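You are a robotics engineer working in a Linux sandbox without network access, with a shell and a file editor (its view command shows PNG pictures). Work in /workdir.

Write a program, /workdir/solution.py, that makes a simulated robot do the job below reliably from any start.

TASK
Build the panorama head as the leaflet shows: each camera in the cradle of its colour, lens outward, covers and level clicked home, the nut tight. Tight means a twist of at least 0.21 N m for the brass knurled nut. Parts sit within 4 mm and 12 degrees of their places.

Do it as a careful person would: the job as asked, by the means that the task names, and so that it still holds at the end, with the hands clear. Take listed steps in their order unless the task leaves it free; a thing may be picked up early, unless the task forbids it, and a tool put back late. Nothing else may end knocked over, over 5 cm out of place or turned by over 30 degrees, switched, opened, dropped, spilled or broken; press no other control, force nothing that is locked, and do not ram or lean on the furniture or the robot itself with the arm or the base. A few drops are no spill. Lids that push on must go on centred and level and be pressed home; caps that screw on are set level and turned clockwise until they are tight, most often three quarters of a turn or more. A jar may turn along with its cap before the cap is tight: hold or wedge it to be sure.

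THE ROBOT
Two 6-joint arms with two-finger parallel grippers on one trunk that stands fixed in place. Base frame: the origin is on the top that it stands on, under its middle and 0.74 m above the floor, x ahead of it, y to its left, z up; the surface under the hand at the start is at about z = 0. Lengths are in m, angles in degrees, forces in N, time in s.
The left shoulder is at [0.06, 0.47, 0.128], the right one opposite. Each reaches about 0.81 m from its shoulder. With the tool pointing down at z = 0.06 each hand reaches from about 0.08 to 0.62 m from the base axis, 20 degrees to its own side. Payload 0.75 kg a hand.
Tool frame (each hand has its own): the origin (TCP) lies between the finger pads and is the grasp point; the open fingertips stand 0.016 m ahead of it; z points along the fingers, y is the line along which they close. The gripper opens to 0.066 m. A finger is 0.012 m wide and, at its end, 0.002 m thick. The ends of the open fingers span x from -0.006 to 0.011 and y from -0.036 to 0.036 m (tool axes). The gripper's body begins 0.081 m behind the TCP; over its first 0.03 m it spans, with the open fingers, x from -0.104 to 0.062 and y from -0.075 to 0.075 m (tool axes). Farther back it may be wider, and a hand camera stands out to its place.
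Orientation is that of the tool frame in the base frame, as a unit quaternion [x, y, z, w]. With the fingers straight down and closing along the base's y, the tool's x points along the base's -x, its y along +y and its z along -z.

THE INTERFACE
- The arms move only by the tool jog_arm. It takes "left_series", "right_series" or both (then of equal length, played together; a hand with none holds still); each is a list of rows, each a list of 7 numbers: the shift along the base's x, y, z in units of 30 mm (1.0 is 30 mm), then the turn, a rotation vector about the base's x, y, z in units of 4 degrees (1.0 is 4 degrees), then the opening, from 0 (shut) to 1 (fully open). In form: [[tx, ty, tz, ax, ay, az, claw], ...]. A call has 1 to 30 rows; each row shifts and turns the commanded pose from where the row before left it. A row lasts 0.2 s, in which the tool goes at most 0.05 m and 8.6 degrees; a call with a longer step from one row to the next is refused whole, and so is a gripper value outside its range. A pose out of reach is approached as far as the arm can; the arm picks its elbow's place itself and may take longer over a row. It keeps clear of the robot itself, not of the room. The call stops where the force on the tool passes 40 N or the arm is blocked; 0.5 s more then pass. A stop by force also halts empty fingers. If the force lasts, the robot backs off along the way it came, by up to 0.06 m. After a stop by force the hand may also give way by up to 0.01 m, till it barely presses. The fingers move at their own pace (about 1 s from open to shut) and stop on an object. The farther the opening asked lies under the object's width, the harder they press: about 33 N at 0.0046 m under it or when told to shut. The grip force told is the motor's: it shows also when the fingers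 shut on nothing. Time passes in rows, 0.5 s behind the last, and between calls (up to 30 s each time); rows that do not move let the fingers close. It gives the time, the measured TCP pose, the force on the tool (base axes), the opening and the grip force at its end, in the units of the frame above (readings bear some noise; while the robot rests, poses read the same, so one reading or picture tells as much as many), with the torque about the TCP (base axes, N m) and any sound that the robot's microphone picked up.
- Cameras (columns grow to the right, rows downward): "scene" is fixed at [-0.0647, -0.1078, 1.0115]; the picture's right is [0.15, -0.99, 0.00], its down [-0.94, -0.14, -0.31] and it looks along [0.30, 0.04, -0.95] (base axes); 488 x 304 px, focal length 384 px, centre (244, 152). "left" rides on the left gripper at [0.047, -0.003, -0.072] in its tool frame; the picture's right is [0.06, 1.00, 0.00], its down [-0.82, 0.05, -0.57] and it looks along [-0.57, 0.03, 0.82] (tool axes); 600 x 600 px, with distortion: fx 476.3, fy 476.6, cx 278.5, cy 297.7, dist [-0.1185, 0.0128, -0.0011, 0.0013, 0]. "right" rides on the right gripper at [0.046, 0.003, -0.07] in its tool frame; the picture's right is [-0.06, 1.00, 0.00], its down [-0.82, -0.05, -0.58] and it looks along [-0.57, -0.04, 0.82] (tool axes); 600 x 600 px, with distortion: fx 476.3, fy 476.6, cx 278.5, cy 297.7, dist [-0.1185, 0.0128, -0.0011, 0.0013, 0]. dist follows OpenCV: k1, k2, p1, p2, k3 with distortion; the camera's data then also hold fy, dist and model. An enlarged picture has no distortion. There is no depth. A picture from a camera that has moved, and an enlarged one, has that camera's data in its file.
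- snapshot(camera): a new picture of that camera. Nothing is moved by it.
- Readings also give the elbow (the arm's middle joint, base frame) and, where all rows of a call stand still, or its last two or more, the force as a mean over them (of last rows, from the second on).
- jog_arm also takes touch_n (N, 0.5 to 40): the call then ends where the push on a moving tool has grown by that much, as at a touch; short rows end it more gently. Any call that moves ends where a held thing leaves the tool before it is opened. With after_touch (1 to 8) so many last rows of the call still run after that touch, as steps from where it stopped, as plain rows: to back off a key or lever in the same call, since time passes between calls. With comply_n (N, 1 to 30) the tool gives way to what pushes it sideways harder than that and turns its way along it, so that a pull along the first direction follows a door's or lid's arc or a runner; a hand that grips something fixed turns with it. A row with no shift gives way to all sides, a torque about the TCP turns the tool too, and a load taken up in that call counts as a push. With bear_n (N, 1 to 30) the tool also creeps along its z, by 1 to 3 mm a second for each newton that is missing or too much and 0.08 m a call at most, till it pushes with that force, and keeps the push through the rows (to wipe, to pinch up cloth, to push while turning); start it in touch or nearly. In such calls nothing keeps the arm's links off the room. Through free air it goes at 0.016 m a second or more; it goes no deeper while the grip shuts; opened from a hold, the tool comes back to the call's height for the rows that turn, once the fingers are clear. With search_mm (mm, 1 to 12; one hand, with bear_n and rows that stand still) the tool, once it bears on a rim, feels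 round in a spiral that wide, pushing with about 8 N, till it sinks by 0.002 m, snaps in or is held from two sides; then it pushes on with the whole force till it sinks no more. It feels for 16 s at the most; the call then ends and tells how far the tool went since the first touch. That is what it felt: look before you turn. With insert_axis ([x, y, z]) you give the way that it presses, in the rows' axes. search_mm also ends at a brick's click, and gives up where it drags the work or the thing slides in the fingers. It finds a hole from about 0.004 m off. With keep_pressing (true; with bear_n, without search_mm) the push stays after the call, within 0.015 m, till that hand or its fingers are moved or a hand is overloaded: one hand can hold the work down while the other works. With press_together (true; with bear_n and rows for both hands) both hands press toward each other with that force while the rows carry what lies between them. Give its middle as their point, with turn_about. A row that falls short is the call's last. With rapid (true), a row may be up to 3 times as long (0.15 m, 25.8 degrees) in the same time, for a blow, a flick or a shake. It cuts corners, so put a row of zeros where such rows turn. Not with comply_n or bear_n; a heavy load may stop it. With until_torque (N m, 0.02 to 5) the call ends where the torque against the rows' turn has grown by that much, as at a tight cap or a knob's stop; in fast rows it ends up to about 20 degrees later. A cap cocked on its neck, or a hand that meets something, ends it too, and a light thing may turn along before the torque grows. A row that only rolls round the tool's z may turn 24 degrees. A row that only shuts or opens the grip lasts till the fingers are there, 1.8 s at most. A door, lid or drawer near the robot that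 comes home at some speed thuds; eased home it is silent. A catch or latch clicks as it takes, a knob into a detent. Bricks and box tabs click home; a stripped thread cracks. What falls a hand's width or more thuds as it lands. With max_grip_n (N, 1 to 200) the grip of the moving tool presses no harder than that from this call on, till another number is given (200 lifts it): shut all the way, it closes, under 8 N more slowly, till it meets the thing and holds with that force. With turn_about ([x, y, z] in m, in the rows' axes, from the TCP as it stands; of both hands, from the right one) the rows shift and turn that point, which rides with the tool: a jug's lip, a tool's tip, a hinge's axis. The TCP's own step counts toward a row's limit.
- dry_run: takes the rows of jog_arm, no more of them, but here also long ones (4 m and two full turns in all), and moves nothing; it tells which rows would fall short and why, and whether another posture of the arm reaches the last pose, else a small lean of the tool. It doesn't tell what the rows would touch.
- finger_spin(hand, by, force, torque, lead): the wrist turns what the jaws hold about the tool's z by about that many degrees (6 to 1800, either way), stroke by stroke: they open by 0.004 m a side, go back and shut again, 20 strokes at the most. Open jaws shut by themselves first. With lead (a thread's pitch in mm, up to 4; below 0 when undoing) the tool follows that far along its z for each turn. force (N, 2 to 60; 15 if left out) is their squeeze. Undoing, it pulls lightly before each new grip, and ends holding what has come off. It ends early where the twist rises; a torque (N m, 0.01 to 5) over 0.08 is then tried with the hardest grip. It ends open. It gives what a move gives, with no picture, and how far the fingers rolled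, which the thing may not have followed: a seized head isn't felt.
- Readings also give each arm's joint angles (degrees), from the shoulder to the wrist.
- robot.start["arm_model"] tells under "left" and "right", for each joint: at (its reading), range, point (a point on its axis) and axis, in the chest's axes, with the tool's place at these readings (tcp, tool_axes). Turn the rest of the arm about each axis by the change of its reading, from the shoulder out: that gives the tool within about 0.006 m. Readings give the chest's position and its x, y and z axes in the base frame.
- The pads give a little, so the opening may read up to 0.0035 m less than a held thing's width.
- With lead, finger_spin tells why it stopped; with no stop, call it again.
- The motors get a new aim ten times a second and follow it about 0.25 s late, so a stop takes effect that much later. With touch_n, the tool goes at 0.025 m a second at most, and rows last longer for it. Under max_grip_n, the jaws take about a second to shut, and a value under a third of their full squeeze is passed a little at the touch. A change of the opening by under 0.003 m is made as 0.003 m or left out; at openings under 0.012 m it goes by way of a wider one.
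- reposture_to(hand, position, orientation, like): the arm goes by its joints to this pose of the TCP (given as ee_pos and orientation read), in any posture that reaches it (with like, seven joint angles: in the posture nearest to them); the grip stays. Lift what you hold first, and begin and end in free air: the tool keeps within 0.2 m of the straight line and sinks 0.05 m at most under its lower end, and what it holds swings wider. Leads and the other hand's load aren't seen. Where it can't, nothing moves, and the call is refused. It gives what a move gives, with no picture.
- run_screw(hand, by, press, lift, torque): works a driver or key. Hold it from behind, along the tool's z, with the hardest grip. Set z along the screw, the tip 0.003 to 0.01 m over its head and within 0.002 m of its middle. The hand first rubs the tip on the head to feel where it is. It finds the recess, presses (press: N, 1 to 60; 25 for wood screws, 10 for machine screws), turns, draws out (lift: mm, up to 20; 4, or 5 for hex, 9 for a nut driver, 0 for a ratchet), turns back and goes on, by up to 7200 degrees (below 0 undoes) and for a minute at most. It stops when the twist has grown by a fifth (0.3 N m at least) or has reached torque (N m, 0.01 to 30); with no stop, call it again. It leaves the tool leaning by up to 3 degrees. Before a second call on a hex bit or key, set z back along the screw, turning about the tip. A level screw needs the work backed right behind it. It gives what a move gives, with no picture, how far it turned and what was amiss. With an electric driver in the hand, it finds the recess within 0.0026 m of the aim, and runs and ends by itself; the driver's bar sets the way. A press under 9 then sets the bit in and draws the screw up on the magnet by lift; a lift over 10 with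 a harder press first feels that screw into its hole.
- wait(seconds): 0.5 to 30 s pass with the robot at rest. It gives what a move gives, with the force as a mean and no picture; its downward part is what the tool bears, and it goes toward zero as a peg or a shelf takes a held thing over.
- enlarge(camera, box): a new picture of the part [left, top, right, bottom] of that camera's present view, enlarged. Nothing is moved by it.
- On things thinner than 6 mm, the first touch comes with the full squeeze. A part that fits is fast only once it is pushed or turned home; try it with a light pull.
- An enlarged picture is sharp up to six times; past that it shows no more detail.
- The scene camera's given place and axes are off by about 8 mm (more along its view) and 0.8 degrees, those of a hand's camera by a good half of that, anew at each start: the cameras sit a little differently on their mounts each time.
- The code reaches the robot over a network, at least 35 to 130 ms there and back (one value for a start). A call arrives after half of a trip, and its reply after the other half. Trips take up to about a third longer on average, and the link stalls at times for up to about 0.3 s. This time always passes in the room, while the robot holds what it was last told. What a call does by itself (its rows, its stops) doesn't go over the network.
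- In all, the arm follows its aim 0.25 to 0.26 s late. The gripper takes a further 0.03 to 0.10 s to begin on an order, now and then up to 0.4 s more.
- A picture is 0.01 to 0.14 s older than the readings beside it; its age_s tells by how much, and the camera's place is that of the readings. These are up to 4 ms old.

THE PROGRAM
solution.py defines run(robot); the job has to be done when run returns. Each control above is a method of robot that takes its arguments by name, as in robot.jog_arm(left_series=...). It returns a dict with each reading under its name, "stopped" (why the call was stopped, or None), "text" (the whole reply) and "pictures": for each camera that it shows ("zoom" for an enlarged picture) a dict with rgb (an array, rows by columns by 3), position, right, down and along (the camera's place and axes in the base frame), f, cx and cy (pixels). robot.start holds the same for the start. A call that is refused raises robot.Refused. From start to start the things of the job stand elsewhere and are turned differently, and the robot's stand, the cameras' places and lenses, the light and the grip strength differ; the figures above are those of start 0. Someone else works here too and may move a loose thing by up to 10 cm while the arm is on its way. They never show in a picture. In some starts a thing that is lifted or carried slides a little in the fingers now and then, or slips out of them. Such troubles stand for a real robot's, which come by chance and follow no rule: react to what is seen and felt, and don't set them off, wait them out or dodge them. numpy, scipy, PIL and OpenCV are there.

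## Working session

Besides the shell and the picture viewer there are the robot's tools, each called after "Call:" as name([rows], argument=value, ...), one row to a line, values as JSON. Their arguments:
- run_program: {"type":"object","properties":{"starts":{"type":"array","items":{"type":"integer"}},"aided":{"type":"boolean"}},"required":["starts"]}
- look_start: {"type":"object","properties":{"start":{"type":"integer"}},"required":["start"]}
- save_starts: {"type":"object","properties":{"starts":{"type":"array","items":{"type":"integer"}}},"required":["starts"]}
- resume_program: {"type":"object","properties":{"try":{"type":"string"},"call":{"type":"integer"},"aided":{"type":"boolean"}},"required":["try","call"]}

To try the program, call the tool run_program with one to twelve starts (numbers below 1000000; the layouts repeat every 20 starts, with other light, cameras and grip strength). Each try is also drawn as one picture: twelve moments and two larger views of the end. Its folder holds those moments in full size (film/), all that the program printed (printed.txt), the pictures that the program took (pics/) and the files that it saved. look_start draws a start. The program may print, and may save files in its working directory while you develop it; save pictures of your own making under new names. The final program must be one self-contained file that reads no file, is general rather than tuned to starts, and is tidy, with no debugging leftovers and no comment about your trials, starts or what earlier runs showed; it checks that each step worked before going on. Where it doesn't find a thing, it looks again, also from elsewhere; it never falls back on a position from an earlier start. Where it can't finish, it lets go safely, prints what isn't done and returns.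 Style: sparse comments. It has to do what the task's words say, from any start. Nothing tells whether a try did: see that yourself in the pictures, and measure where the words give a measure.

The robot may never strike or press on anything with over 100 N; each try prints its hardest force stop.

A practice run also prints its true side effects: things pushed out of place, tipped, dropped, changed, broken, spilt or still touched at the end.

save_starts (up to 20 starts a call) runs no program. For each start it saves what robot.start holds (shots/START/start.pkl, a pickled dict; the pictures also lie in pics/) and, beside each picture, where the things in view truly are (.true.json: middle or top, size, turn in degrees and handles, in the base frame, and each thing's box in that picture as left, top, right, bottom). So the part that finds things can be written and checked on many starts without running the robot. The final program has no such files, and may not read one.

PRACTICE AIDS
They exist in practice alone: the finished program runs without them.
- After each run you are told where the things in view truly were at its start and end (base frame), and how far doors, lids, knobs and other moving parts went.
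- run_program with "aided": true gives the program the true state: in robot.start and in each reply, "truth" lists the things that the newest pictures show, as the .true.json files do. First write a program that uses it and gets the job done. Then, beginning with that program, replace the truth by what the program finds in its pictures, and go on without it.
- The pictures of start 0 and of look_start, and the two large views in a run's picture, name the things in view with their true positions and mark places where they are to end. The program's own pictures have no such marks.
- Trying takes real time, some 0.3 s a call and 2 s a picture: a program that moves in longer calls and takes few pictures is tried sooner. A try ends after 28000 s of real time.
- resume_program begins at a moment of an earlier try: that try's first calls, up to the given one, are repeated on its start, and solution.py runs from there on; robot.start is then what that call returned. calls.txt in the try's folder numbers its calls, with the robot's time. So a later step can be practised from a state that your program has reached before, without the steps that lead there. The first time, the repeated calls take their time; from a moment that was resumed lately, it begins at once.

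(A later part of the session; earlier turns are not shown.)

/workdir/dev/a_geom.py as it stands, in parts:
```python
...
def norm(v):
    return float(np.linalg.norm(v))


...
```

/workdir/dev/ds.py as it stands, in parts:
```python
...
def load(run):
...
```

Call:
run_program(starts=[200,201,202,203,204,205,206,207,208,209], aided=false)

```text
start 200: the program ran to its end; ended at 1152 s after 614 calls; force stops 0; side effects: none; picture: runs/039_start200/film.png
truly, at the start (base frame, m): round steel head middle [0.318, -0.05, 0.052], turned -90.0 degrees; red mini camera middle [0.23, 0.254, 0.026], turned -147.0 degrees; yellow power cell middle [0.363, 0.132, 0.021], turned 60.0 degrees; green mini camera middle [0.252, 0.177, 0.026], turned 15.0 degrees; yellow power cell middle [0.422, 0.05, 0.006], turned 16.0 degrees; blue mini camera middle [0.409, 0.252, 0.026], turned -7.0 degrees; yellow power cell middle [0.437, 0.122, 0.021], turned -90.0 degrees; silver spacer tube middle [0.365, -0.192, 0.033], turned -92.0 degrees; orange three-armed clamp middle [0.375, -0.278, 0.013], turned -88.0 degrees; black cell cover middle [0.203, -0.207, 0.011], turned 4.0 degrees; black cell cover middle [0.133, -0.241, 0.007], turned -102.0 degrees; black cell cover middle [0.189, -0.273, 0.011], turned 100.0 degrees; brass knurled nut middle [0.325, -0.407, 0.008], turned -33.0 degrees; green clamp parts tray middle [0.309, -0.279, 0.005], turned -88.0 degrees; green camera tray middle [0.318, 0.185, 0.007], turned -90.0 degrees; panorama head leaflet middle [0.592, -0.129, 0.133], turned -89.0 degrees
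truly, at the end (base frame, m): round steel head middle [0.318, -0.05, 0.052], turned -90.0 degrees; red mini camera middle [0.263, -0.051, 0.036], turned -90.0 degrees; yellow power cell middle [0.344, -0.006, 0.05], turned -29.0 degrees; green mini camera middle [0.345, -0.098, 0.036], turned 30.0 degrees; yellow power cell middle [0.266, -0.051, 0.05], turned 90.0 degrees; blue mini camera middle [0.346, -0.003, 0.036], turned 150.0 degrees; yellow power cell middle [0.343, -0.097, 0.05], turned -150.0 degrees; silver spacer tube middle [0.318, -0.05, 0.043], turned -69.0 degrees; orange three-armed clamp middle [0.306, -0.05, 0.081], turned -90.0 degrees; black cell cover middle [0.344, -0.096, 0.065], turned 30.0 degrees; black cell cover middle [0.344, -0.006, 0.065], turned -30.0 degrees; black cell cover middle [0.266, -0.051, 0.065], turned 90.0 degrees; brass knurled nut middle [0.318, -0.05, 0.098], turned 120.0 degrees; white bubble level middle [0.285, -0.107, 0.025], turned -122.0 degrees; towel middle [0.301, 0.465, 0.029], its own corners [[0.396, 0.422, 0.005], [0.363, 0.514, 0.001], [0.217, 0.473, 0.001], [0.258, 0.409, 0.001]], 29% lying open; green clamp parts tray middle [0.309, -0.28, 0.005], turned -88.0 degrees
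Setback with the level: it is no longer where it was
Setback with the clamp: the right arm was stopped: stopped in row 18 (right hand): the held thing left the tool; the commanded pose is now the measured one
The panorama head is built.

start 201: the program ran to its end; ended at 1350 s after 713 calls; force stops 0; side effects: none; picture: runs/039_start201/film.png
truly, at the start (base frame, m): round steel head middle [0.318, 0.0, 0.052], turned -90.0 degrees; red mini camera middle [0.204, 0.218, 0.026], turned -69.0 degrees; yellow power cell middle [0.31, 0.248, 0.021], turned 118.0 degrees; green mini camera middle [0.463, 0.282, 0.022], turned -81.0 degrees; yellow power cell middle [0.226, 0.144, 0.015], turned -57.0 degrees; blue mini camera middle [0.36, 0.28, 0.026], turned 69.0 degrees; yellow power cell middle [0.275, 0.233, 0.021], turned 99.0 degrees; silver spacer tube middle [0.298, -0.164, 0.033], turned -63.0 degrees; orange three-armed clamp middle [0.384, -0.235, 0.013], turned -90.0 degrees; black cell cover middle [0.273, -0.225, 0.011], turned -156.0 degrees; black cell cover middle [0.011, -0.24, 0.007], turned 71.0 degrees; black cell cover middle [0.111, -0.236, 0.007], turned -125.0 degrees; brass knurled nut middle [0.301, -0.306, 0.012], turned -69.0 degrees; white bubble level middle [0.238, -0.118, 0.011], turned -133.0 degrees; green camera tray middle [0.317, 0.235, 0.007], turned -78.0 degrees; green clamp parts tray middle [0.318, -0.235, 0.005], turned -90.0 degrees
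truly, at the end (base frame, m): round steel head middle [0.352, 0.009, 0.052], turned -83.0 degrees; red mini camera middle [0.297, 0.002, 0.036], turned -83.0 degrees; yellow power cell middle [0.373, 0.056, 0.05], turned -23.0 degrees; green mini camera middle [0.385, -0.034, 0.036], turned 37.0 degrees; blue mini camera middle [0.373, 0.058, 0.036], turned 157.0 degrees; yellow power cell middle [0.383, -0.032, 0.05], turned -143.0 degrees; silver spacer tube middle [0.352, 0.009, 0.043], turned -42.0 degrees; orange three-armed clamp middle [0.359, -0.001, 0.081], turned 37.0 degrees; black cell cover middle [0.372, 0.056, 0.065], turned 157.0 degrees; black cell cover middle [0.3, 0.002, 0.065], turned -83.0 degrees; black cell cover middle [0.383, -0.032, 0.065], turned -143.0 degrees; brass knurled nut middle [0.352, 0.009, 0.098], turned 128.0 degrees; white bubble level middle [0.326, -0.052, 0.025], turned -144.0 degrees; towel middle [0.301, 0.515, 0.029], its own corners [[0.396, 0.472, 0.005], [0.363, 0.565, 0.001], [0.217, 0.523, 0.001], [0.258, 0.459, 0.001]], 29% lying open; teal t-shirt middle [0.308, -0.556, 0.032], its own corners (two of the hem, then the upper outer ends) [[0.293, -0.47, 0.002], [0.311, -0.548, 0.001], [0.209, -0.604, 0.001], [0.381, -0.499, 0.001]], the middle of its top edge [0.28, -0.646, 0.002], 21% lying open; green clamp parts tray middle [0.318, -0.235, 0.005], turned -90.0 degrees
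Setback with the head: the head did not stay in sight
Setback with the blue camera's cover: it does not go in
Setback with the clamp: the right arm was stopped: stopped in row 4 (right hand): the held thing left the tool; the commanded pose is now the measured one
Setback with the nut: it does not take the thread
The panorama head is built.

start 202: the program ran to its end; ended at 1125 s after 612 calls; force stops 0; side effects: none; picture: runs/039_start202/film.png
truly, at the start (base frame, m): round steel head middle [0.368, 0.0, 0.052], turned -90.0 degrees; red mini camera middle [0.282, 0.198, 0.026], turned 77.0 degrees; yellow power cell middle [0.345, 0.163, 0.021], turned 42.0 degrees; green mini camera middle [0.401, 0.244, 0.026], turned -23.0 degrees; yellow power cell middle [0.278, 0.324, 0.021], turned 4.0 degrees; blue mini camera middle [0.467, 0.263, 0.026], turned -92.0 degrees; yellow power cell middle [0.414, 0.304, 0.021], turned -80.0 degrees; silver spacer tube middle [0.338, -0.169, 0.033], turned -90.0 degrees; orange three-armed clamp middle [0.445, -0.193, 0.013], turned 7.0 degrees; black cell cover middle [0.291, -0.164, 0.011], turned 51.0 degrees; black cell cover middle [0.148, -0.245, 0.007], turned -146.0 degrees; black cell cover middle [0.075, -0.316, 0.007], turned -56.0 degrees; brass knurled nut middle [0.391, -0.324, 0.012], turned -169.0 degrees; white bubble level middle [0.369, -0.279, 0.015], turned -67.0 degrees; green camera tray middle [0.385, 0.224, 0.007], turned -93.0 degrees; green clamp parts tray middle [0.368, -0.235, 0.005], turned -90.0 degrees
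truly, at the end (base frame, m): round steel head middle [0.321, 0.012, 0.052], turned -96.0 degrees; red mini camera middle [0.265, 0.017, 0.036], turned -96.0 degrees; yellow power cell middle [0.269, 0.017, 0.05], turned 84.0 degrees; green mini camera middle [0.343, -0.037, 0.036], turned 25.0 degrees; yellow power cell middle [0.342, -0.035, 0.05], turned 24.0 degrees; blue mini camera middle [0.352, 0.057, 0.036], turned 144.0 degrees; silver spacer tube middle [0.321, 0.013, 0.043], turned -37.0 degrees; orange three-armed clamp middle [0.328, 0.022, 0.081], turned 144.0 degrees; black cell cover middle [0.35, 0.054, 0.065], turned -36.0 degrees; black cell cover middle [0.341, -0.035, 0.065], turned -155.0 degrees; black cell cover middle [0.268, 0.017, 0.065], turned -95.0 degrees; brass knurled nut middle [0.321, 0.012, 0.098], turned 132.0 degrees; white bubble level middle [0.282, -0.041, 0.025], turned -21.0 degrees; towel middle [0.351, 0.515, 0.029], its own corners [[0.446, 0.472, 0.005], [0.413, 0.565, 0.001], [0.267, 0.523, 0.001], [0.308, 0.459, 0.001]], 29% lying open; teal t-shirt middle [0.358, -0.556, 0.032], its own corners (two of the hem, then the upper outer ends) [[0.343, -0.47, 0.002], [0.361, -0.548, 0.001], [0.259, -0.604, 0.001], [0.431, -0.499, 0.001]], the middle of its top edge [0.33, -0.646, 0.002], 21% lying open; green clamp parts tray middle [0.368, -0.235, 0.005], turned -90.0 degrees
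Setback with the red camera's cover: it does not go in
Setback with the red camera's cover: it does not go in
Setback with the red camera's cover: it cannot be fitted as it is held
The panorama head is built.

start 203: the program ran to its end; ended at 1183 s after 631 calls; force stops 0; side effects: none; picture: runs/039_start203/film.png
truly, at the start (base frame, m): round steel head middle [0.318, 0.05, 0.052], turned -90.0 degrees; red mini camera middle [0.241, 0.314, 0.026], turned -86.0 degrees; yellow power cell middle [0.373, 0.202, 0.021], turned 150.0 degrees; green mini camera middle [0.312, 0.313, 0.026], turned -118.0 degrees; yellow power cell middle [0.205, 0.249, 0.021], turned 95.0 degrees; blue mini camera middle [0.279, 0.246, 0.026], turned 96.0 degrees; yellow power cell middle [0.37, 0.255, 0.021], turned 177.0 degrees; silver spacer tube middle [0.288, -0.119, 0.033], turned -90.0 degrees; orange three-armed clamp middle [0.384, -0.185, 0.013], turned -90.0 degrees; black cell cover middle [0.28, -0.212, 0.011], turned -54.0 degrees; black cell cover middle [0.159, -0.16, 0.007], turned 50.0 degrees; black cell cover middle [0.036, -0.23, 0.007], turned 134.0 degrees; brass knurled nut middle [0.357, -0.301, 0.01], turned -158.0 degrees; white bubble level middle [0.435, -0.067, 0.011], turned 143.0 degrees; green clamp parts tray middle [0.318, -0.185, 0.005], turned -90.0 degrees; green camera tray middle [0.323, 0.278, 0.007], turned -86.0 degrees
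truly, at the end (base frame, m): round steel head middle [0.318, 0.05, 0.052], turned -90.0 degrees; red mini camera middle [0.262, 0.049, 0.036], turned -90.0 degrees; yellow power cell middle [0.265, 0.049, 0.05], turned -91.0 degrees; green mini camera middle [0.345, 0.002, 0.036], turned 30.0 degrees; blue mini camera middle [0.346, 0.097, 0.036], turned 150.0 degrees; yellow power cell middle [0.345, 0.094, 0.05], turned 149.0 degrees; silver spacer tube middle [0.318, 0.051, 0.043], turned -141.0 degrees; orange three-armed clamp middle [0.306, 0.05, 0.081], turned -91.0 degrees; black cell cover middle [0.345, 0.095, 0.065], turned -30.0 degrees; black cell cover middle [0.265, 0.049, 0.065], turned 90.0 degrees; black cell cover middle [0.344, 0.004, 0.065], turned 30.0 degrees; brass knurled nut middle [0.318, 0.05, 0.098], turned -16.0 degrees; white bubble level middle [0.285, -0.007, 0.025], turned 141.0 degrees; teal t-shirt middle [0.308, -0.506, 0.032], its own corners (two of the hem, then the upper outer ends) [[0.293, -0.42, 0.002], [0.311, -0.498, 0.001], [0.209, -0.554, 0.001], [0.381, -0.449, 0.001]], the middle of its top edge [0.28, -0.596, 0.002], 21% lying open; towel middle [0.301, 0.565, 0.029], its own corners [[0.396, 0.522, 0.005], [0.362, 0.615, 0.001], [0.217, 0.573, 0.001], [0.258, 0.509, 0.001]], 29% lying open; green camera tray middle [0.323, 0.278, 0.007], turned -86.0 degrees
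Setback with the blue camera: the left arm was stopped: stopped in row 12 (left hand): the held thing left the tool; the commanded pose is now the measured one
The panorama head is built.

start 204: the program ran to its end; ended at 1085 s after 588 calls; force stops 0; side effects: none; picture: runs/039_start204/film.png
truly, at the start (base frame, m): round steel head middle [0.278, 0.064, 0.052], turned 175.0 degrees; red mini camera middle [0.24, 0.337, 0.026], turned -87.0 degrees; yellow power cell middle [0.36, 0.249, 0.021], turned 121.0 degrees; green mini camera middle [0.298, 0.357, 0.026], turned 129.0 degrees; yellow power cell middle [0.299, 0.281, 0.021], turned -124.0 degrees; blue mini camera middle [0.377, 0.309, 0.026], turned -87.0 degrees; yellow power cell middle [0.435, 0.27, 0.021], turned 128.0 degrees; orange three-armed clamp middle [0.384, -0.185, 0.013], turned -90.0 degrees; black cell cover middle [0.269, -0.163, 0.011], turned -120.0 degrees; black cell cover middle [0.244, -0.22, 0.011], turned -169.0 degrees; black cell cover middle [0.063, -0.189, 0.007], turned -120.0 degrees; brass knurled nut middle [0.293, -0.095, 0.012], turned -96.0 degrees; white bubble level middle [0.383, -0.303, 0.011], turned 11.0 degrees; green camera tray middle [0.321, 0.299, 0.007], turned -87.0 degrees; green clamp parts tray middle [0.318, -0.185, 0.005], turned -90.0 degrees; panorama head leaflet middle [0.597, 0.003, 0.133], turned -89.0 degrees
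truly, at the end (base frame, m): round steel head middle [0.184, 0.051, 0.052], turned 174.0 degrees; red mini camera middle [0.191, 0.105, 0.036], turned 174.0 degrees; yellow power cell middle [0.19, 0.103, 0.05], turned -4.0 degrees; green mini camera middle [0.135, 0.029, 0.036], turned -66.0 degrees; yellow power cell middle [0.226, 0.022, 0.05], turned -126.0 degrees; blue mini camera middle [0.229, 0.02, 0.036], turned 54.0 degrees; yellow power cell middle [0.137, 0.03, 0.05], turned 114.0 degrees; silver spacer tube middle [0.184, 0.051, 0.043], turned -136.0 degrees; orange three-armed clamp middle [0.194, 0.044, 0.081], turned 54.0 degrees; black cell cover middle [0.137, 0.031, 0.065], turned -66.0 degrees; black cell cover middle [0.226, 0.022, 0.065], turned -126.0 degrees; black cell cover middle [0.19, 0.102, 0.065], turned 177.0 degrees; brass knurled nut middle [0.184, 0.051, 0.098], turned 27.0 degrees; white bubble level middle [0.131, 0.09, 0.025], turned -77.0 degrees; teal t-shirt middle [0.308, -0.506, 0.032], its own corners (two of the hem, then the upper outer ends) [[0.293, -0.42, 0.002], [0.311, -0.498, 0.001], [0.209, -0.554, 0.001], [0.381, -0.449, 0.001]], the middle of its top edge [0.28, -0.596, 0.002], 21% lying open; towel middle [0.301, 0.565, 0.029], its own corners [[0.396, 0.522, 0.005], [0.362, 0.615, 0.001], [0.217, 0.573, 0.001], [0.258, 0.509, 0.001]], 29% lying open
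Setback with the head: the head did not stay in sight
The panorama head is built.

start 205: the program ran to its end; ended at 1104 s after 608 calls; force stops 0; side effects: none; picture: runs/039_start205/film.png
truly, at the start (base frame, m): round steel head middle [0.328, -0.071, 0.052], turned 86.0 degrees; red mini camera middle [0.31, 0.258, 0.026], turned -119.0 degrees; yellow power cell middle [0.245, 0.318, 0.017], turned -47.0 degrees; green mini camera middle [0.394, 0.242, 0.026], turned 110.0 degrees; yellow power cell middle [0.41, 0.154, 0.021], turned -29.0 degrees; blue mini camera middle [0.449, 0.225, 0.026], turned -94.0 degrees; yellow power cell middle [0.282, 0.181, 0.021], turned -175.0 degrees; silver spacer tube middle [0.323, -0.235, 0.033], turned -68.0 degrees; orange three-armed clamp middle [0.434, -0.285, 0.013], turned -90.0 degrees; black cell cover middle [0.276, -0.219, 0.011], turned -90.0 degrees; black cell cover middle [0.153, -0.355, 0.007], turned 153.0 degrees; black cell cover middle [0.261, -0.305, 0.011], turned 143.0 degrees; brass knurled nut middle [0.514, -0.183, 0.01], turned 115.0 degrees; white bubble level middle [0.22, -0.218, 0.011], turned -47.0 degrees; green clamp parts tray middle [0.368, -0.285, 0.005], turned -90.0 degrees; green camera tray middle [0.365, 0.189, 0.007], turned -94.0 degrees
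truly, at the end (base frame, m): round steel head middle [0.328, -0.072, 0.052], turned 86.0 degrees; red mini camera middle [0.383, -0.077, 0.036], turned 86.0 degrees; yellow power cell middle [0.38, -0.076, 0.05], turned -94.0 degrees; green mini camera middle [0.304, -0.022, 0.036], turned -154.0 degrees; yellow power cell middle [0.305, -0.025, 0.05], turned 26.0 degrees; blue mini camera middle [0.297, -0.116, 0.036], turned -34.0 degrees; yellow power cell middle [0.299, -0.113, 0.05], turned 146.0 degrees; silver spacer tube middle [0.328, -0.071, 0.043], turned -58.0 degrees; orange three-armed clamp middle [0.321, -0.082, 0.081], turned -35.0 degrees; black cell cover middle [0.299, -0.114, 0.065], turned -35.0 degrees; black cell cover middle [0.38, -0.076, 0.065], turned -93.0 degrees; black cell cover middle [0.305, -0.025, 0.065], turned -155.0 degrees; brass knurled nut middle [0.328, -0.072, 0.098], turned -176.0 degrees; white bubble level middle [0.365, -0.017, 0.025], turned 54.0 degrees; towel middle [0.351, 0.465, 0.029], its own corners [[0.446, 0.422, 0.005], [0.413, 0.514, 0.001], [0.267, 0.473, 0.001], [0.308, 0.409, 0.001]], 29% lying open; green clamp parts tray middle [0.368, -0.285, 0.005], turned -90.0 degrees
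The panorama head is built.

start 206: the program ran to its end; ended at 997 s after 531 calls; force stops 0; side effects: none; picture: runs/039_start206/film.png
truly, at the start (base frame, m): round steel head middle [0.362, -0.007, 0.052], turned -163.0 degrees; red mini camera middle [0.306, 0.271, 0.026], turned -155.0 degrees; yellow power cell middle [0.324, 0.165, 0.021], turned -175.0 degrees; green mini camera middle [0.367, 0.278, 0.026], turned -88.0 degrees; yellow power cell middle [0.249, 0.272, 0.021], turned 106.0 degrees; blue mini camera middle [0.47, 0.252, 0.026], turned 54.0 degrees; yellow power cell middle [0.25, 0.22, 0.021], turned -96.0 degrees; silver spacer tube middle [0.327, -0.201, 0.033], turned 129.0 degrees; orange three-armed clamp middle [0.43, -0.228, 0.013], turned 0.0 degrees; black cell cover middle [0.282, -0.15, 0.011], turned 22.0 degrees; black cell cover middle [0.269, -0.276, 0.011], turned 113.0 degrees; black cell cover middle [0.166, -0.311, 0.007], turned -13.0 degrees; brass knurled nut middle [0.353, -0.327, 0.013], turned -76.0 degrees; white bubble level middle [0.4, -0.148, 0.015], turned -25.0 degrees; green clamp parts tray middle [0.368, -0.235, 0.005], turned -90.0 degrees; green camera tray middle [0.367, 0.236, 0.007], turned -88.0 degrees
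truly, at the end (base frame, m): round steel head middle [0.362, -0.007, 0.052], turned -164.0 degrees; red mini camera middle [0.346, 0.045, 0.036], turned -164.0 degrees; yellow power cell middle [0.411, -0.02, 0.05], turned 77.0 degrees; green mini camera middle [0.324, -0.046, 0.036], turned -44.0 degrees; blue mini camera middle [0.415, -0.021, 0.036], turned 76.0 degrees; silver spacer tube middle [0.361, -0.007, 0.043], turned 160.0 degrees; orange three-armed clamp middle [0.353, -0.016, 0.081], turned -44.0 degrees; black cell cover middle [0.347, 0.042, 0.065], turned 17.0 degrees; black cell cover middle [0.412, -0.02, 0.065], turned -100.0 degrees; black cell cover middle [0.326, -0.044, 0.065], turned -43.0 degrees; brass knurled nut middle [0.362, -0.007, 0.098], turned -145.0 degrees; white bubble level middle [0.298, 0.008, 0.025], turned -10.0 degrees; towel middle [0.351, 0.515, 0.029], its own corners [[0.446, 0.472, 0.005], [0.413, 0.564, 0.001], [0.267, 0.523, 0.001], [0.308, 0.459, 0.001]], 29% lying open; teal t-shirt middle [0.357, -0.556, 0.032], its own corners (two of the hem, then the upper outer ends) [[0.343, -0.471, 0.002], [0.361, -0.548, 0.001], [0.259, -0.604, 0.001], [0.431, -0.499, 0.001]], the middle of its top edge [0.329, -0.646, 0.002], 21% lying open; green clamp parts tray middle [0.368, -0.235, 0.005], turned -90.0 degrees; green camera tray middle [0.367, 0.236, 0.007], turned -88.0 degrees
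The panorama head is built.

start 207: the program ran to its end; ended at 1237 s after 639 calls; force stops 0; side effects: none; picture: runs/039_start207/film.png
truly, at the start (base frame, m): round steel head middle [0.367, 0.026, 0.052], turned 92.0 degrees; red mini camera middle [0.263, 0.265, 0.026], turned -91.0 degrees; yellow power cell middle [0.475, 0.149, 0.021], turned 67.0 degrees; green mini camera middle [0.355, 0.261, 0.026], turned 35.0 degrees; yellow power cell middle [0.22, 0.316, 0.017], turned -70.0 degrees; blue mini camera middle [0.433, 0.29, 0.026], turned -131.0 degrees; yellow power cell middle [0.278, 0.351, 0.017], turned -165.0 degrees; silver spacer tube middle [0.336, -0.148, 0.033], turned 10.0 degrees; orange three-armed clamp middle [0.451, -0.231, 0.013], turned 31.0 degrees; black cell cover middle [0.276, -0.169, 0.011], turned -90.0 degrees; black cell cover middle [0.156, -0.27, 0.007], turned 103.0 degrees; black cell cover middle [0.176, -0.338, 0.007], turned 57.0 degrees; brass knurled nut middle [0.427, -0.362, 0.008], turned 60.0 degrees; white bubble level middle [0.318, -0.238, 0.015], turned -15.0 degrees; green clamp parts tray middle [0.368, -0.235, 0.005], turned -90.0 degrees; green camera tray middle [0.368, 0.235, 0.007], turned -90.0 degrees
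truly, at the end (base frame, m): round steel head middle [0.367, 0.026, 0.052], turned 92.0 degrees; red mini camera middle [0.421, 0.027, 0.036], turned 92.0 degrees; yellow power cell middle [0.339, 0.069, 0.05], turned 31.0 degrees; green mini camera middle [0.338, 0.072, 0.036], turned -148.0 degrees; blue mini camera middle [0.34, -0.023, 0.036], turned -28.0 degrees; yellow power cell middle [0.341, -0.02, 0.05], turned -28.0 degrees; silver spacer tube middle [0.366, 0.026, 0.043], turned 56.0 degrees; orange three-armed clamp middle [0.379, 0.027, 0.081], turned 92.0 degrees; black cell cover middle [0.342, -0.02, 0.065], turned -29.0 degrees; black cell cover middle [0.339, 0.069, 0.065], turned -149.0 degrees; black cell cover middle [0.418, 0.027, 0.065], turned -88.0 degrees; brass knurled nut middle [0.367, 0.026, 0.098], turned -66.0 degrees; white bubble level middle [0.398, 0.084, 0.025], turned 126.0 degrees; towel middle [0.351, 0.515, 0.029], its own corners [[0.446, 0.472, 0.005], [0.413, 0.564, 0.001], [0.267, 0.523, 0.001], [0.308, 0.459, 0.001]], 29% lying open; teal t-shirt middle [0.357, -0.556, 0.032], its own corners (two of the hem, then the upper outer ends) [[0.343, -0.471, 0.002], [0.361, -0.548, 0.001], [0.259, -0.604, 0.001], [0.431, -0.499, 0.001]], the middle of its top edge [0.329, -0.646, 0.002], 21% lying open; green clamp parts tray middle [0.368, -0.235, 0.005], turned -90.0 degrees
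Setback with the spacer tube: the right arm was stopped: stopped in row 5 (right hand): the held thing left the tool; the commanded pose is now the measured one
Setback with the nut: the left arm was stopped: stopped in row 6 (left hand): the held thing left the tool; the commanded pose is now the measured one
The panorama head is built.

start 208: the program ran to its end; ended at 1119 s after 590 calls; force stops 0; side effects: none; picture: runs/039_start208/film.png
truly, at the start (base frame, m): round steel head middle [0.411, -0.006, 0.052], turned 86.0 degrees; red mini camera middle [0.291, 0.262, 0.026], turned 127.0 degrees; yellow power cell middle [0.22, 0.162, 0.017], turned 119.0 degrees; green mini camera middle [0.39, 0.292, 0.026], turned 92.0 degrees; yellow power cell middle [0.448, 0.116, 0.017], turned 179.0 degrees; blue mini camera middle [0.471, 0.246, 0.026], turned 119.0 degrees; yellow power cell middle [0.397, 0.222, 0.021], turned -61.0 degrees; silver spacer tube middle [0.333, -0.155, 0.033], turned 12.0 degrees; orange three-armed clamp middle [0.453, -0.251, 0.013], turned 155.0 degrees; black cell cover middle [0.276, -0.169, 0.011], turned -90.0 degrees; black cell cover middle [0.143, -0.2, 0.007], turned -14.0 degrees; black cell cover middle [0.168, -0.303, 0.007], turned 137.0 degrees; brass knurled nut middle [0.317, -0.319, 0.012], turned 57.0 degrees; white bubble level middle [0.348, -0.249, 0.015], turned 43.0 degrees; green camera tray middle [0.368, 0.235, 0.007], turned -90.0 degrees; green clamp parts tray middle [0.368, -0.235, 0.005], turned -90.0 degrees
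truly, at the end (base frame, m): round steel head middle [0.335, 0.0, 0.052], turned 67.0 degrees; red mini camera middle [0.385, -0.022, 0.036], turned 67.0 degrees; green mini camera middle [0.328, 0.055, 0.036], turned -173.0 degrees; yellow power cell middle [0.294, -0.031, 0.05], turned -53.0 degrees; blue mini camera middle [0.291, -0.034, 0.036], turned -53.0 degrees; yellow power cell middle [0.33, 0.052, 0.05], turned -173.0 degrees; silver spacer tube middle [0.336, 0.0, 0.043], turned 2.0 degrees; orange three-armed clamp middle [0.333, 0.011, 0.081], turned -173.0 degrees; black cell cover middle [0.382, -0.021, 0.065], turned -113.0 degrees; black cell cover middle [0.294, -0.032, 0.065], turned -52.0 degrees; black cell cover middle [0.329, 0.052, 0.065], turned 7.0 degrees; brass knurled nut middle [0.335, 0.0, 0.098], turned 180.0 degrees; white bubble level middle [0.387, 0.04, 0.025], turned -159.0 degrees; towel middle [0.351, 0.515, 0.029], its own corners [[0.446, 0.472, 0.005], [0.413, 0.564, 0.001], [0.267, 0.523, 0.001], [0.308, 0.459, 0.001]], 29% lying open; teal t-shirt middle [0.357, -0.556, 0.032], its own corners (two of the hem, then the upper outer ends) [[0.343, -0.471, 0.002], [0.361, -0.548, 0.001], [0.259, -0.604, 0.001], [0.431, -0.499, 0.001]], the middle of its top edge [0.329, -0.646, 0.002], 21% lying open; green clamp parts tray middle [0.368, -0.235, 0.005], turned -90.0 degrees
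Setback with the spacer tube: the right arm was stopped: stopped in row 2 (right hand): the held thing left the tool; the commanded pose is now the measured one
The panorama head is built.

start 209: the program ran to its end; ended at 1124 s after 606 calls; force stops 0; side effects: none; picture: runs/039_start209/film.png
truly, at the start (base frame, m): round steel head middle [0.368, 0.0, 0.052], turned -90.0 degrees; red mini camera middle [0.265, 0.27, 0.026], turned -66.0 degrees; yellow power cell middle [0.37, 0.226, 0.021], turned -150.0 degrees; green mini camera middle [0.388, 0.301, 0.026], turned -103.0 degrees; yellow power cell middle [0.31, 0.116, 0.017], turned 174.0 degrees; blue mini camera middle [0.457, 0.316, 0.026], turned 172.0 degrees; yellow power cell middle [0.512, 0.249, 0.017], turned 75.0 degrees; silver spacer tube middle [0.302, -0.265, 0.033], turned 0.0 degrees; orange three-armed clamp middle [0.36, -0.164, 0.013], turned 86.0 degrees; black cell cover middle [0.4, -0.285, 0.011], turned -14.0 degrees; black cell cover middle [0.192, -0.316, 0.007], turned 57.0 degrees; black cell cover middle [0.214, -0.225, 0.007], turned -16.0 degrees; brass knurled nut middle [0.223, -0.166, 0.008], turned -23.0 degrees; white bubble level middle [0.347, -0.282, 0.015], turned 72.0 degrees; green clamp parts tray middle [0.368, -0.235, 0.005], turned 0.0 degrees; green camera tray middle [0.361, 0.243, 0.007], turned -89.0 degrees
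truly, at the end (base frame, m): round steel head middle [0.378, 0.027, 0.052], turned -77.0 degrees; red mini camera middle [0.326, 0.016, 0.036], turned -77.0 degrees; yellow power cell middle [0.329, 0.016, 0.05], turned -77.0 degrees; green mini camera middle [0.416, -0.014, 0.036], turned 43.0 degrees; yellow power cell middle [0.395, 0.077, 0.05], turned 163.0 degrees; blue mini camera middle [0.396, 0.08, 0.036], turned 163.0 degrees; yellow power cell middle [0.414, -0.012, 0.05], turned 43.0 degrees; silver spacer tube middle [0.379, 0.028, 0.043], turned 15.0 degrees; orange three-armed clamp middle [0.381, 0.039, 0.081], turned 170.0 degrees; black cell cover middle [0.414, -0.012, 0.065], turned 43.0 degrees; black cell cover middle [0.328, 0.017, 0.065], turned -76.0 degrees; black cell cover middle [0.395, 0.078, 0.065], turned 163.0 degrees; brass knurled nut middle [0.378, 0.027, 0.098], turned -179.0 degrees; white bubble level middle [0.359, -0.036, 0.025], turned 68.0 degrees; towel middle [0.351, 0.515, 0.029], its own corners [[0.446, 0.472, 0.005], [0.413, 0.564, 0.001], [0.267, 0.523, 0.001], [0.308, 0.459, 0.001]], 29% lying open; teal t-shirt middle [0.357, -0.556, 0.032], its own corners (two of the hem, then the upper outer ends) [[0.343, -0.471, 0.002], [0.361, -0.548, 0.001], [0.259, -0.604, 0.001], [0.431, -0.499, 0.001]], the middle of its top edge [0.329, -0.646, 0.002], 21% lying open
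Setback with the head: the head did not stay in sight
The panorama head is built.
```

```bash
cd /workdir; ls runs/039_start200 runs/039_start200/film; head -3 runs/039_start200/calls.txt | cut -c1-300; tail -12 runs/039_start200/calls.txt | cut -c1-260; grep -c -i "snap" runs/039_start20*/calls.txt; cmp solution.py runs/039_start200/solution.py && echo same
```

```text
runs/039_start200:
calls.txt
film
film.png
pics
printed.txt
solution.py

runs/039_start200/film:
00_0s.png
01_38s.png
02_76s.png
03_122s.png
04_221s.png
05_278s.png
06_387s.png
07_481s.png
08_674s.png
09_925s.png
10_1026s.png
11_1152s.png
1 2.6 s jog_arm
2 3.5 s reposture_to
3 9.1 s jog_arm
603 1132.9 s jog_arm
604 1134.1 s jog_arm
605 1135.4 s jog_arm
606 1136.6 s jog_arm
607 1137.8 s jog_arm
608 1139.0 s jog_arm
609 1140.3 s jog_arm
610 1141.5 s jog_arm
611 1143.3 s jog_arm
612 1143.5 s enlarge
613 1150.3 s jog_arm
614 1151.9 s jog_arm
runs/039_start200/calls.txt:1
runs/039_start201/calls.txt:2
runs/039_start202/calls.txt:1
runs/039_start203/calls.txt:1
runs/039_start204/calls.txt:2
runs/039_start205/calls.txt:1
runs/039_start206/calls.txt:1
runs/039_start207/calls.txt:1
runs/039_start208/calls.txt:1
runs/039_start209/calls.txt:2
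same
```

View /workdir/runs/039_start206/film.png

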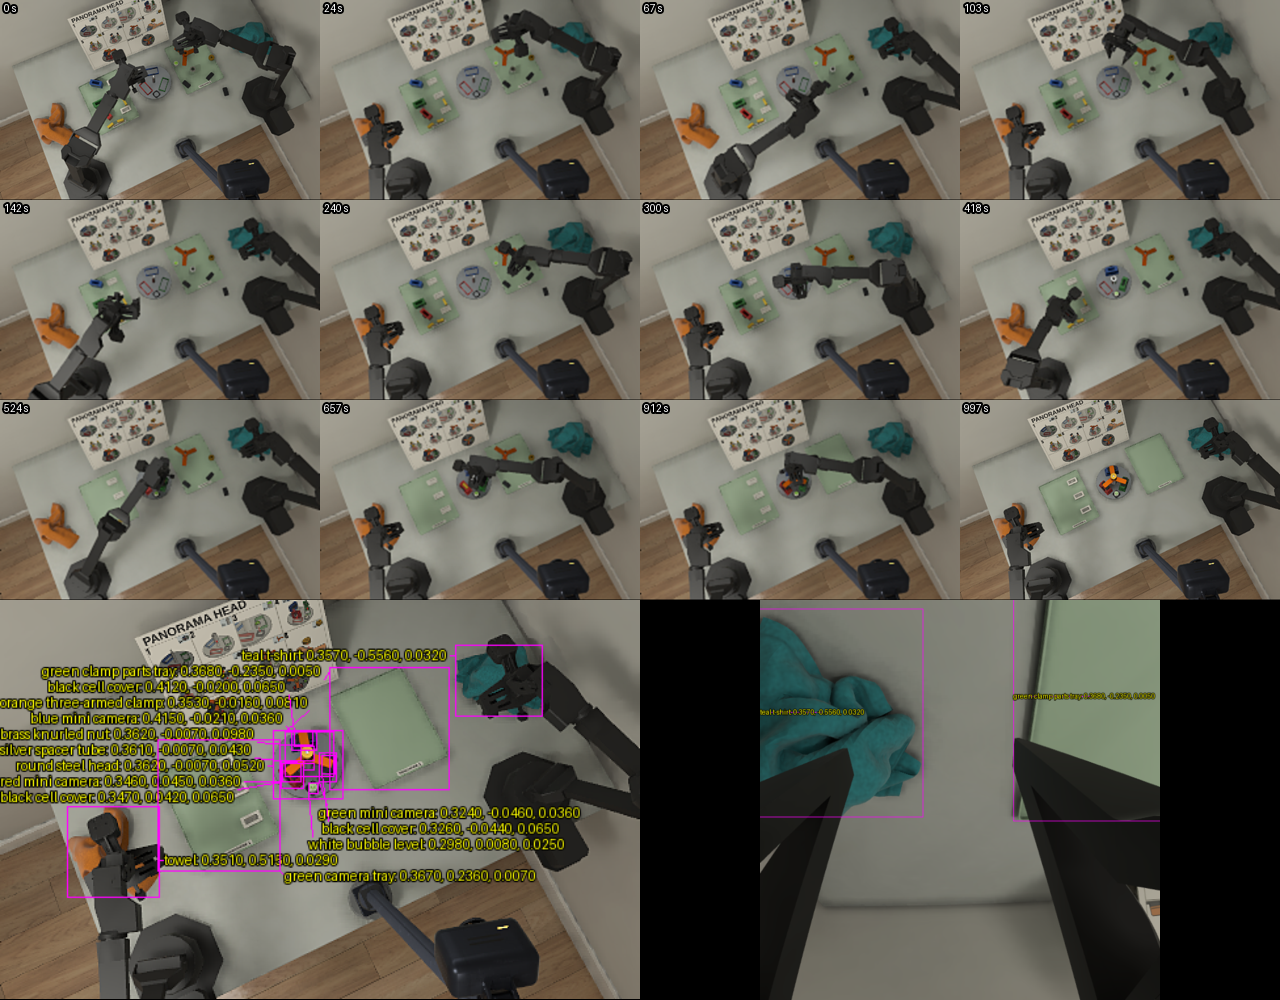

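```bash
cd /workdir; ls runs/039_start206/pics | wc -l; ls runs/039_start206/pics | tail -4; python - <<'E'
import glob,cv2,numpy as np
tiles=[]
for s in range(200,210):
    f=sorted(glob.glob(f'runs/039_start{s}/film/*.png'))[-1]; im=cv2.imread(f); im=cv2.resize(im,(488,304))
    z=sorted(glob.glob(f'runs/039_start{s}/pics/*zoom*.png'),key=lambda p:int(p.split('/')[-1].split('_')[0]))[-1]; zi=cv2.resize(cv2.imread(z),(304,304))
    t=np.hstack([im,zi]); cv2.putText(t,str(s),(5,22),0,0.8,(0,255,255),2); tiles.append(t)
cv2.imwrite('pics/a.png',np.vstack([np.hstack(tiles[i:i+2]) for i in range(0,10,2)]))
E
```

```text
218
558_zoom.json
558_zoom.png
577_zoom.json
577_zoom.png
```

View /workdir/pics/a.png

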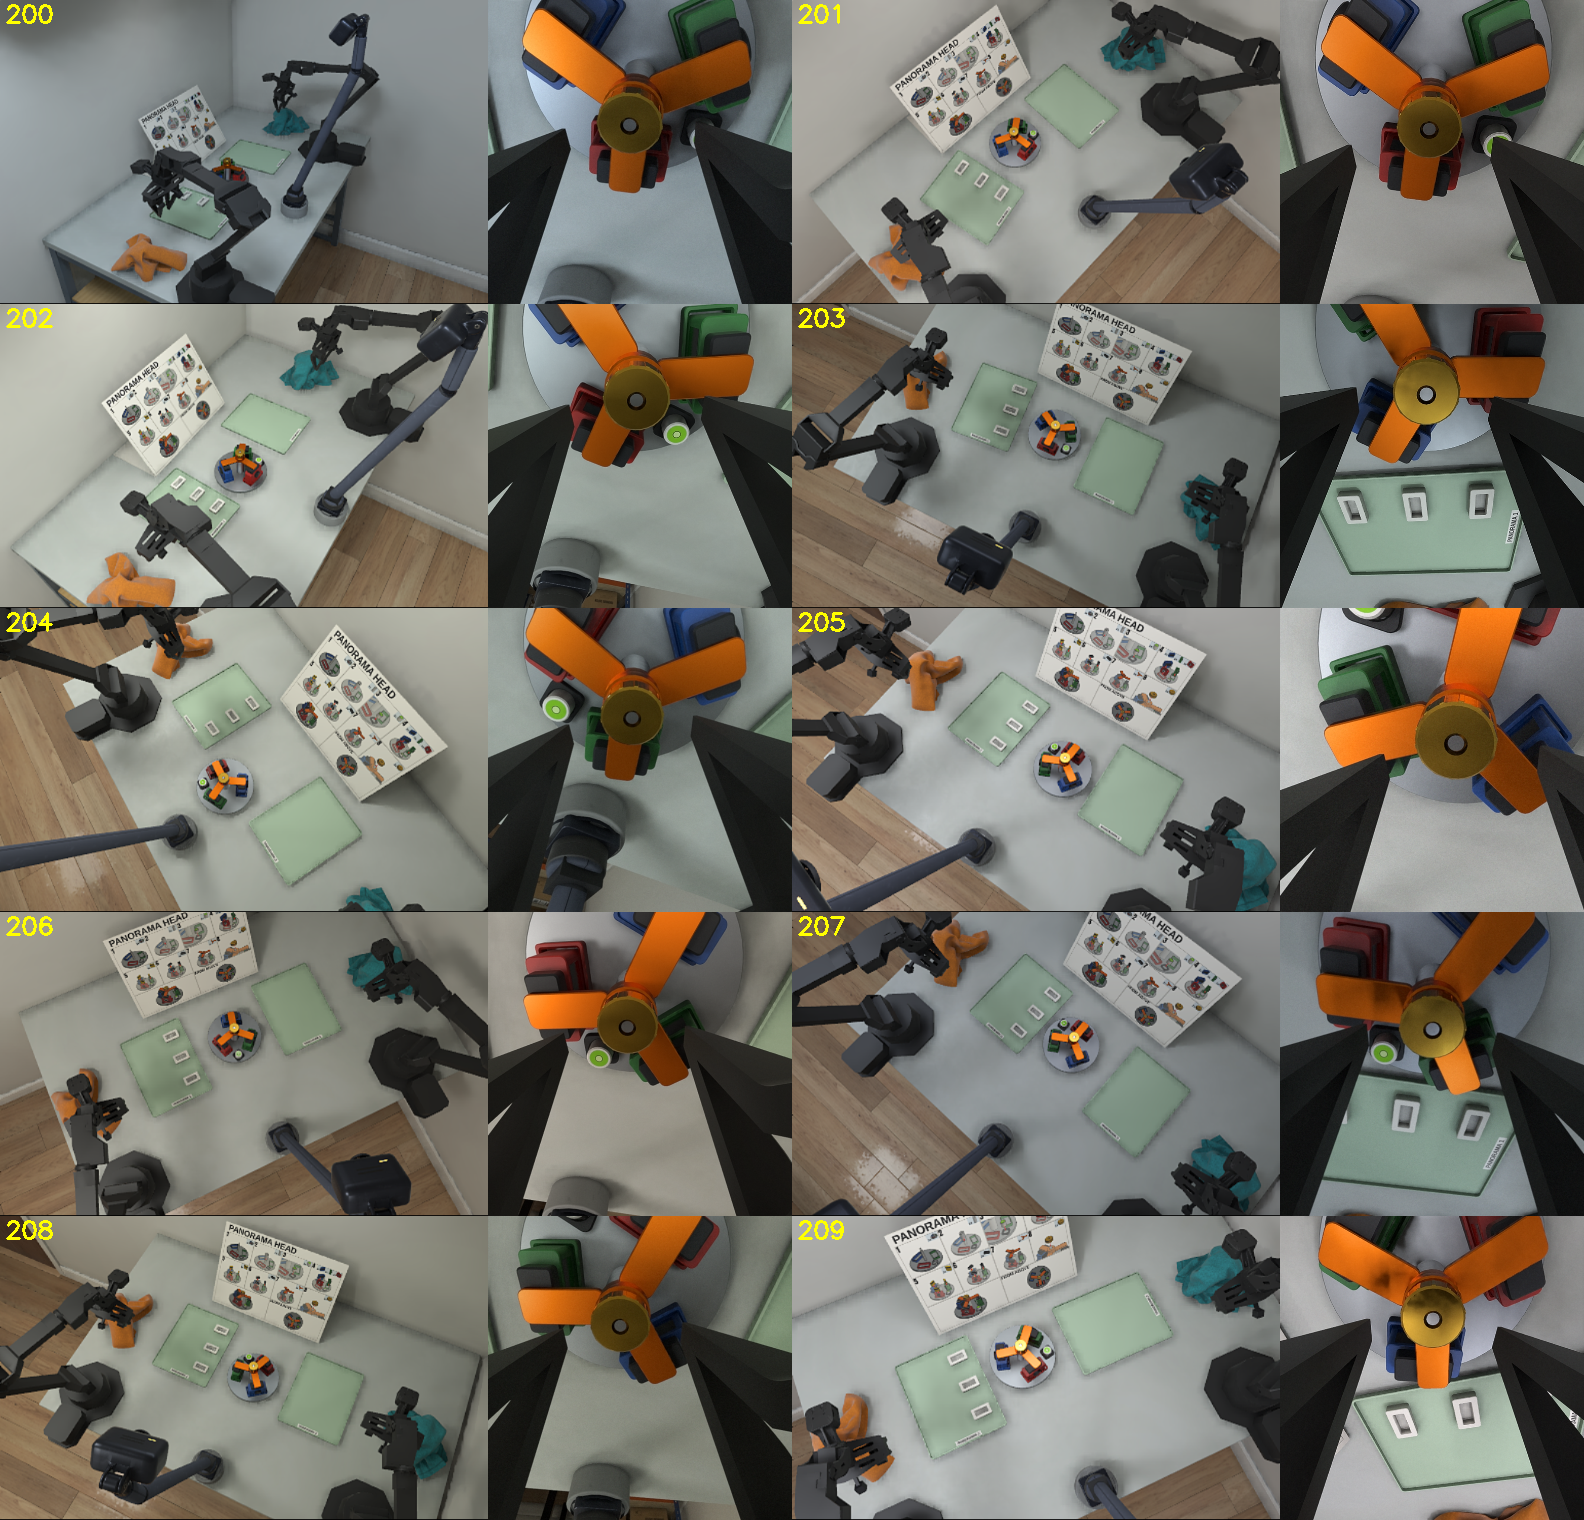

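```bash
cd /workdir; python - <<'E'
import glob,cv2,json,numpy as np
heads={200:(.318,-.05),201:(.352,.009),202:(.321,.012),203:(.318,.05),204:(.184,.051),205:(.328,-.072),206:(.362,-.007),207:(.367,.026),208:(.335,0),209:(.378,.027)}
rows=[]
for s in (201,202,203,206,207,208):
    P=sorted(glob.glob(f'runs/039_start{s}/pics/*zoom*.png'),key=lambda p:int(p.split('/')[-1].split('_')[0]))
    info=[]
    for p in P[26:]:
        j=json.load(open(p[:-4]+'.json')); pos=np.array(j['position']); al=np.array(j['along'])
        hit=pos+al*(0.06-pos[2])/al[2]
        im=cv2.imread(p); h=cv2.cvtColor(im,cv2.COLOR_BGR2HSV)
        y=((h[...,0]>20)&(h[...,0]<33)&(h[...,1]>150)&(h[...,2]>70)).mean()
        info.append((p,np.linalg.norm(hit[:2]-heads[s]),y,j['f']))
    near=[k for k,(p,d,y,f) in enumerate(info) if d<0.1 and y>0.004]
    # last picture of each visit to the head that shows yellow
    ends=[k for k in near if k+1<len(info) and info[k+1][1]>0.11]
    t=[cv2.putText(cv2.resize(cv2.imread(info[k][0]),(260,260)),f"{s}:{info[k][0].split('/')[-1][:3]}",(3,18),0,.55,(255,255,255),2) for k in ends[:5]]
    t+=[np.zeros((260,260,3),np.uint8)]*(5-len(t)); rows.append(np.hstack(t))
cv2.imwrite('pics/a.png',np.vstack(rows))
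E
```

```text
(no output)
```

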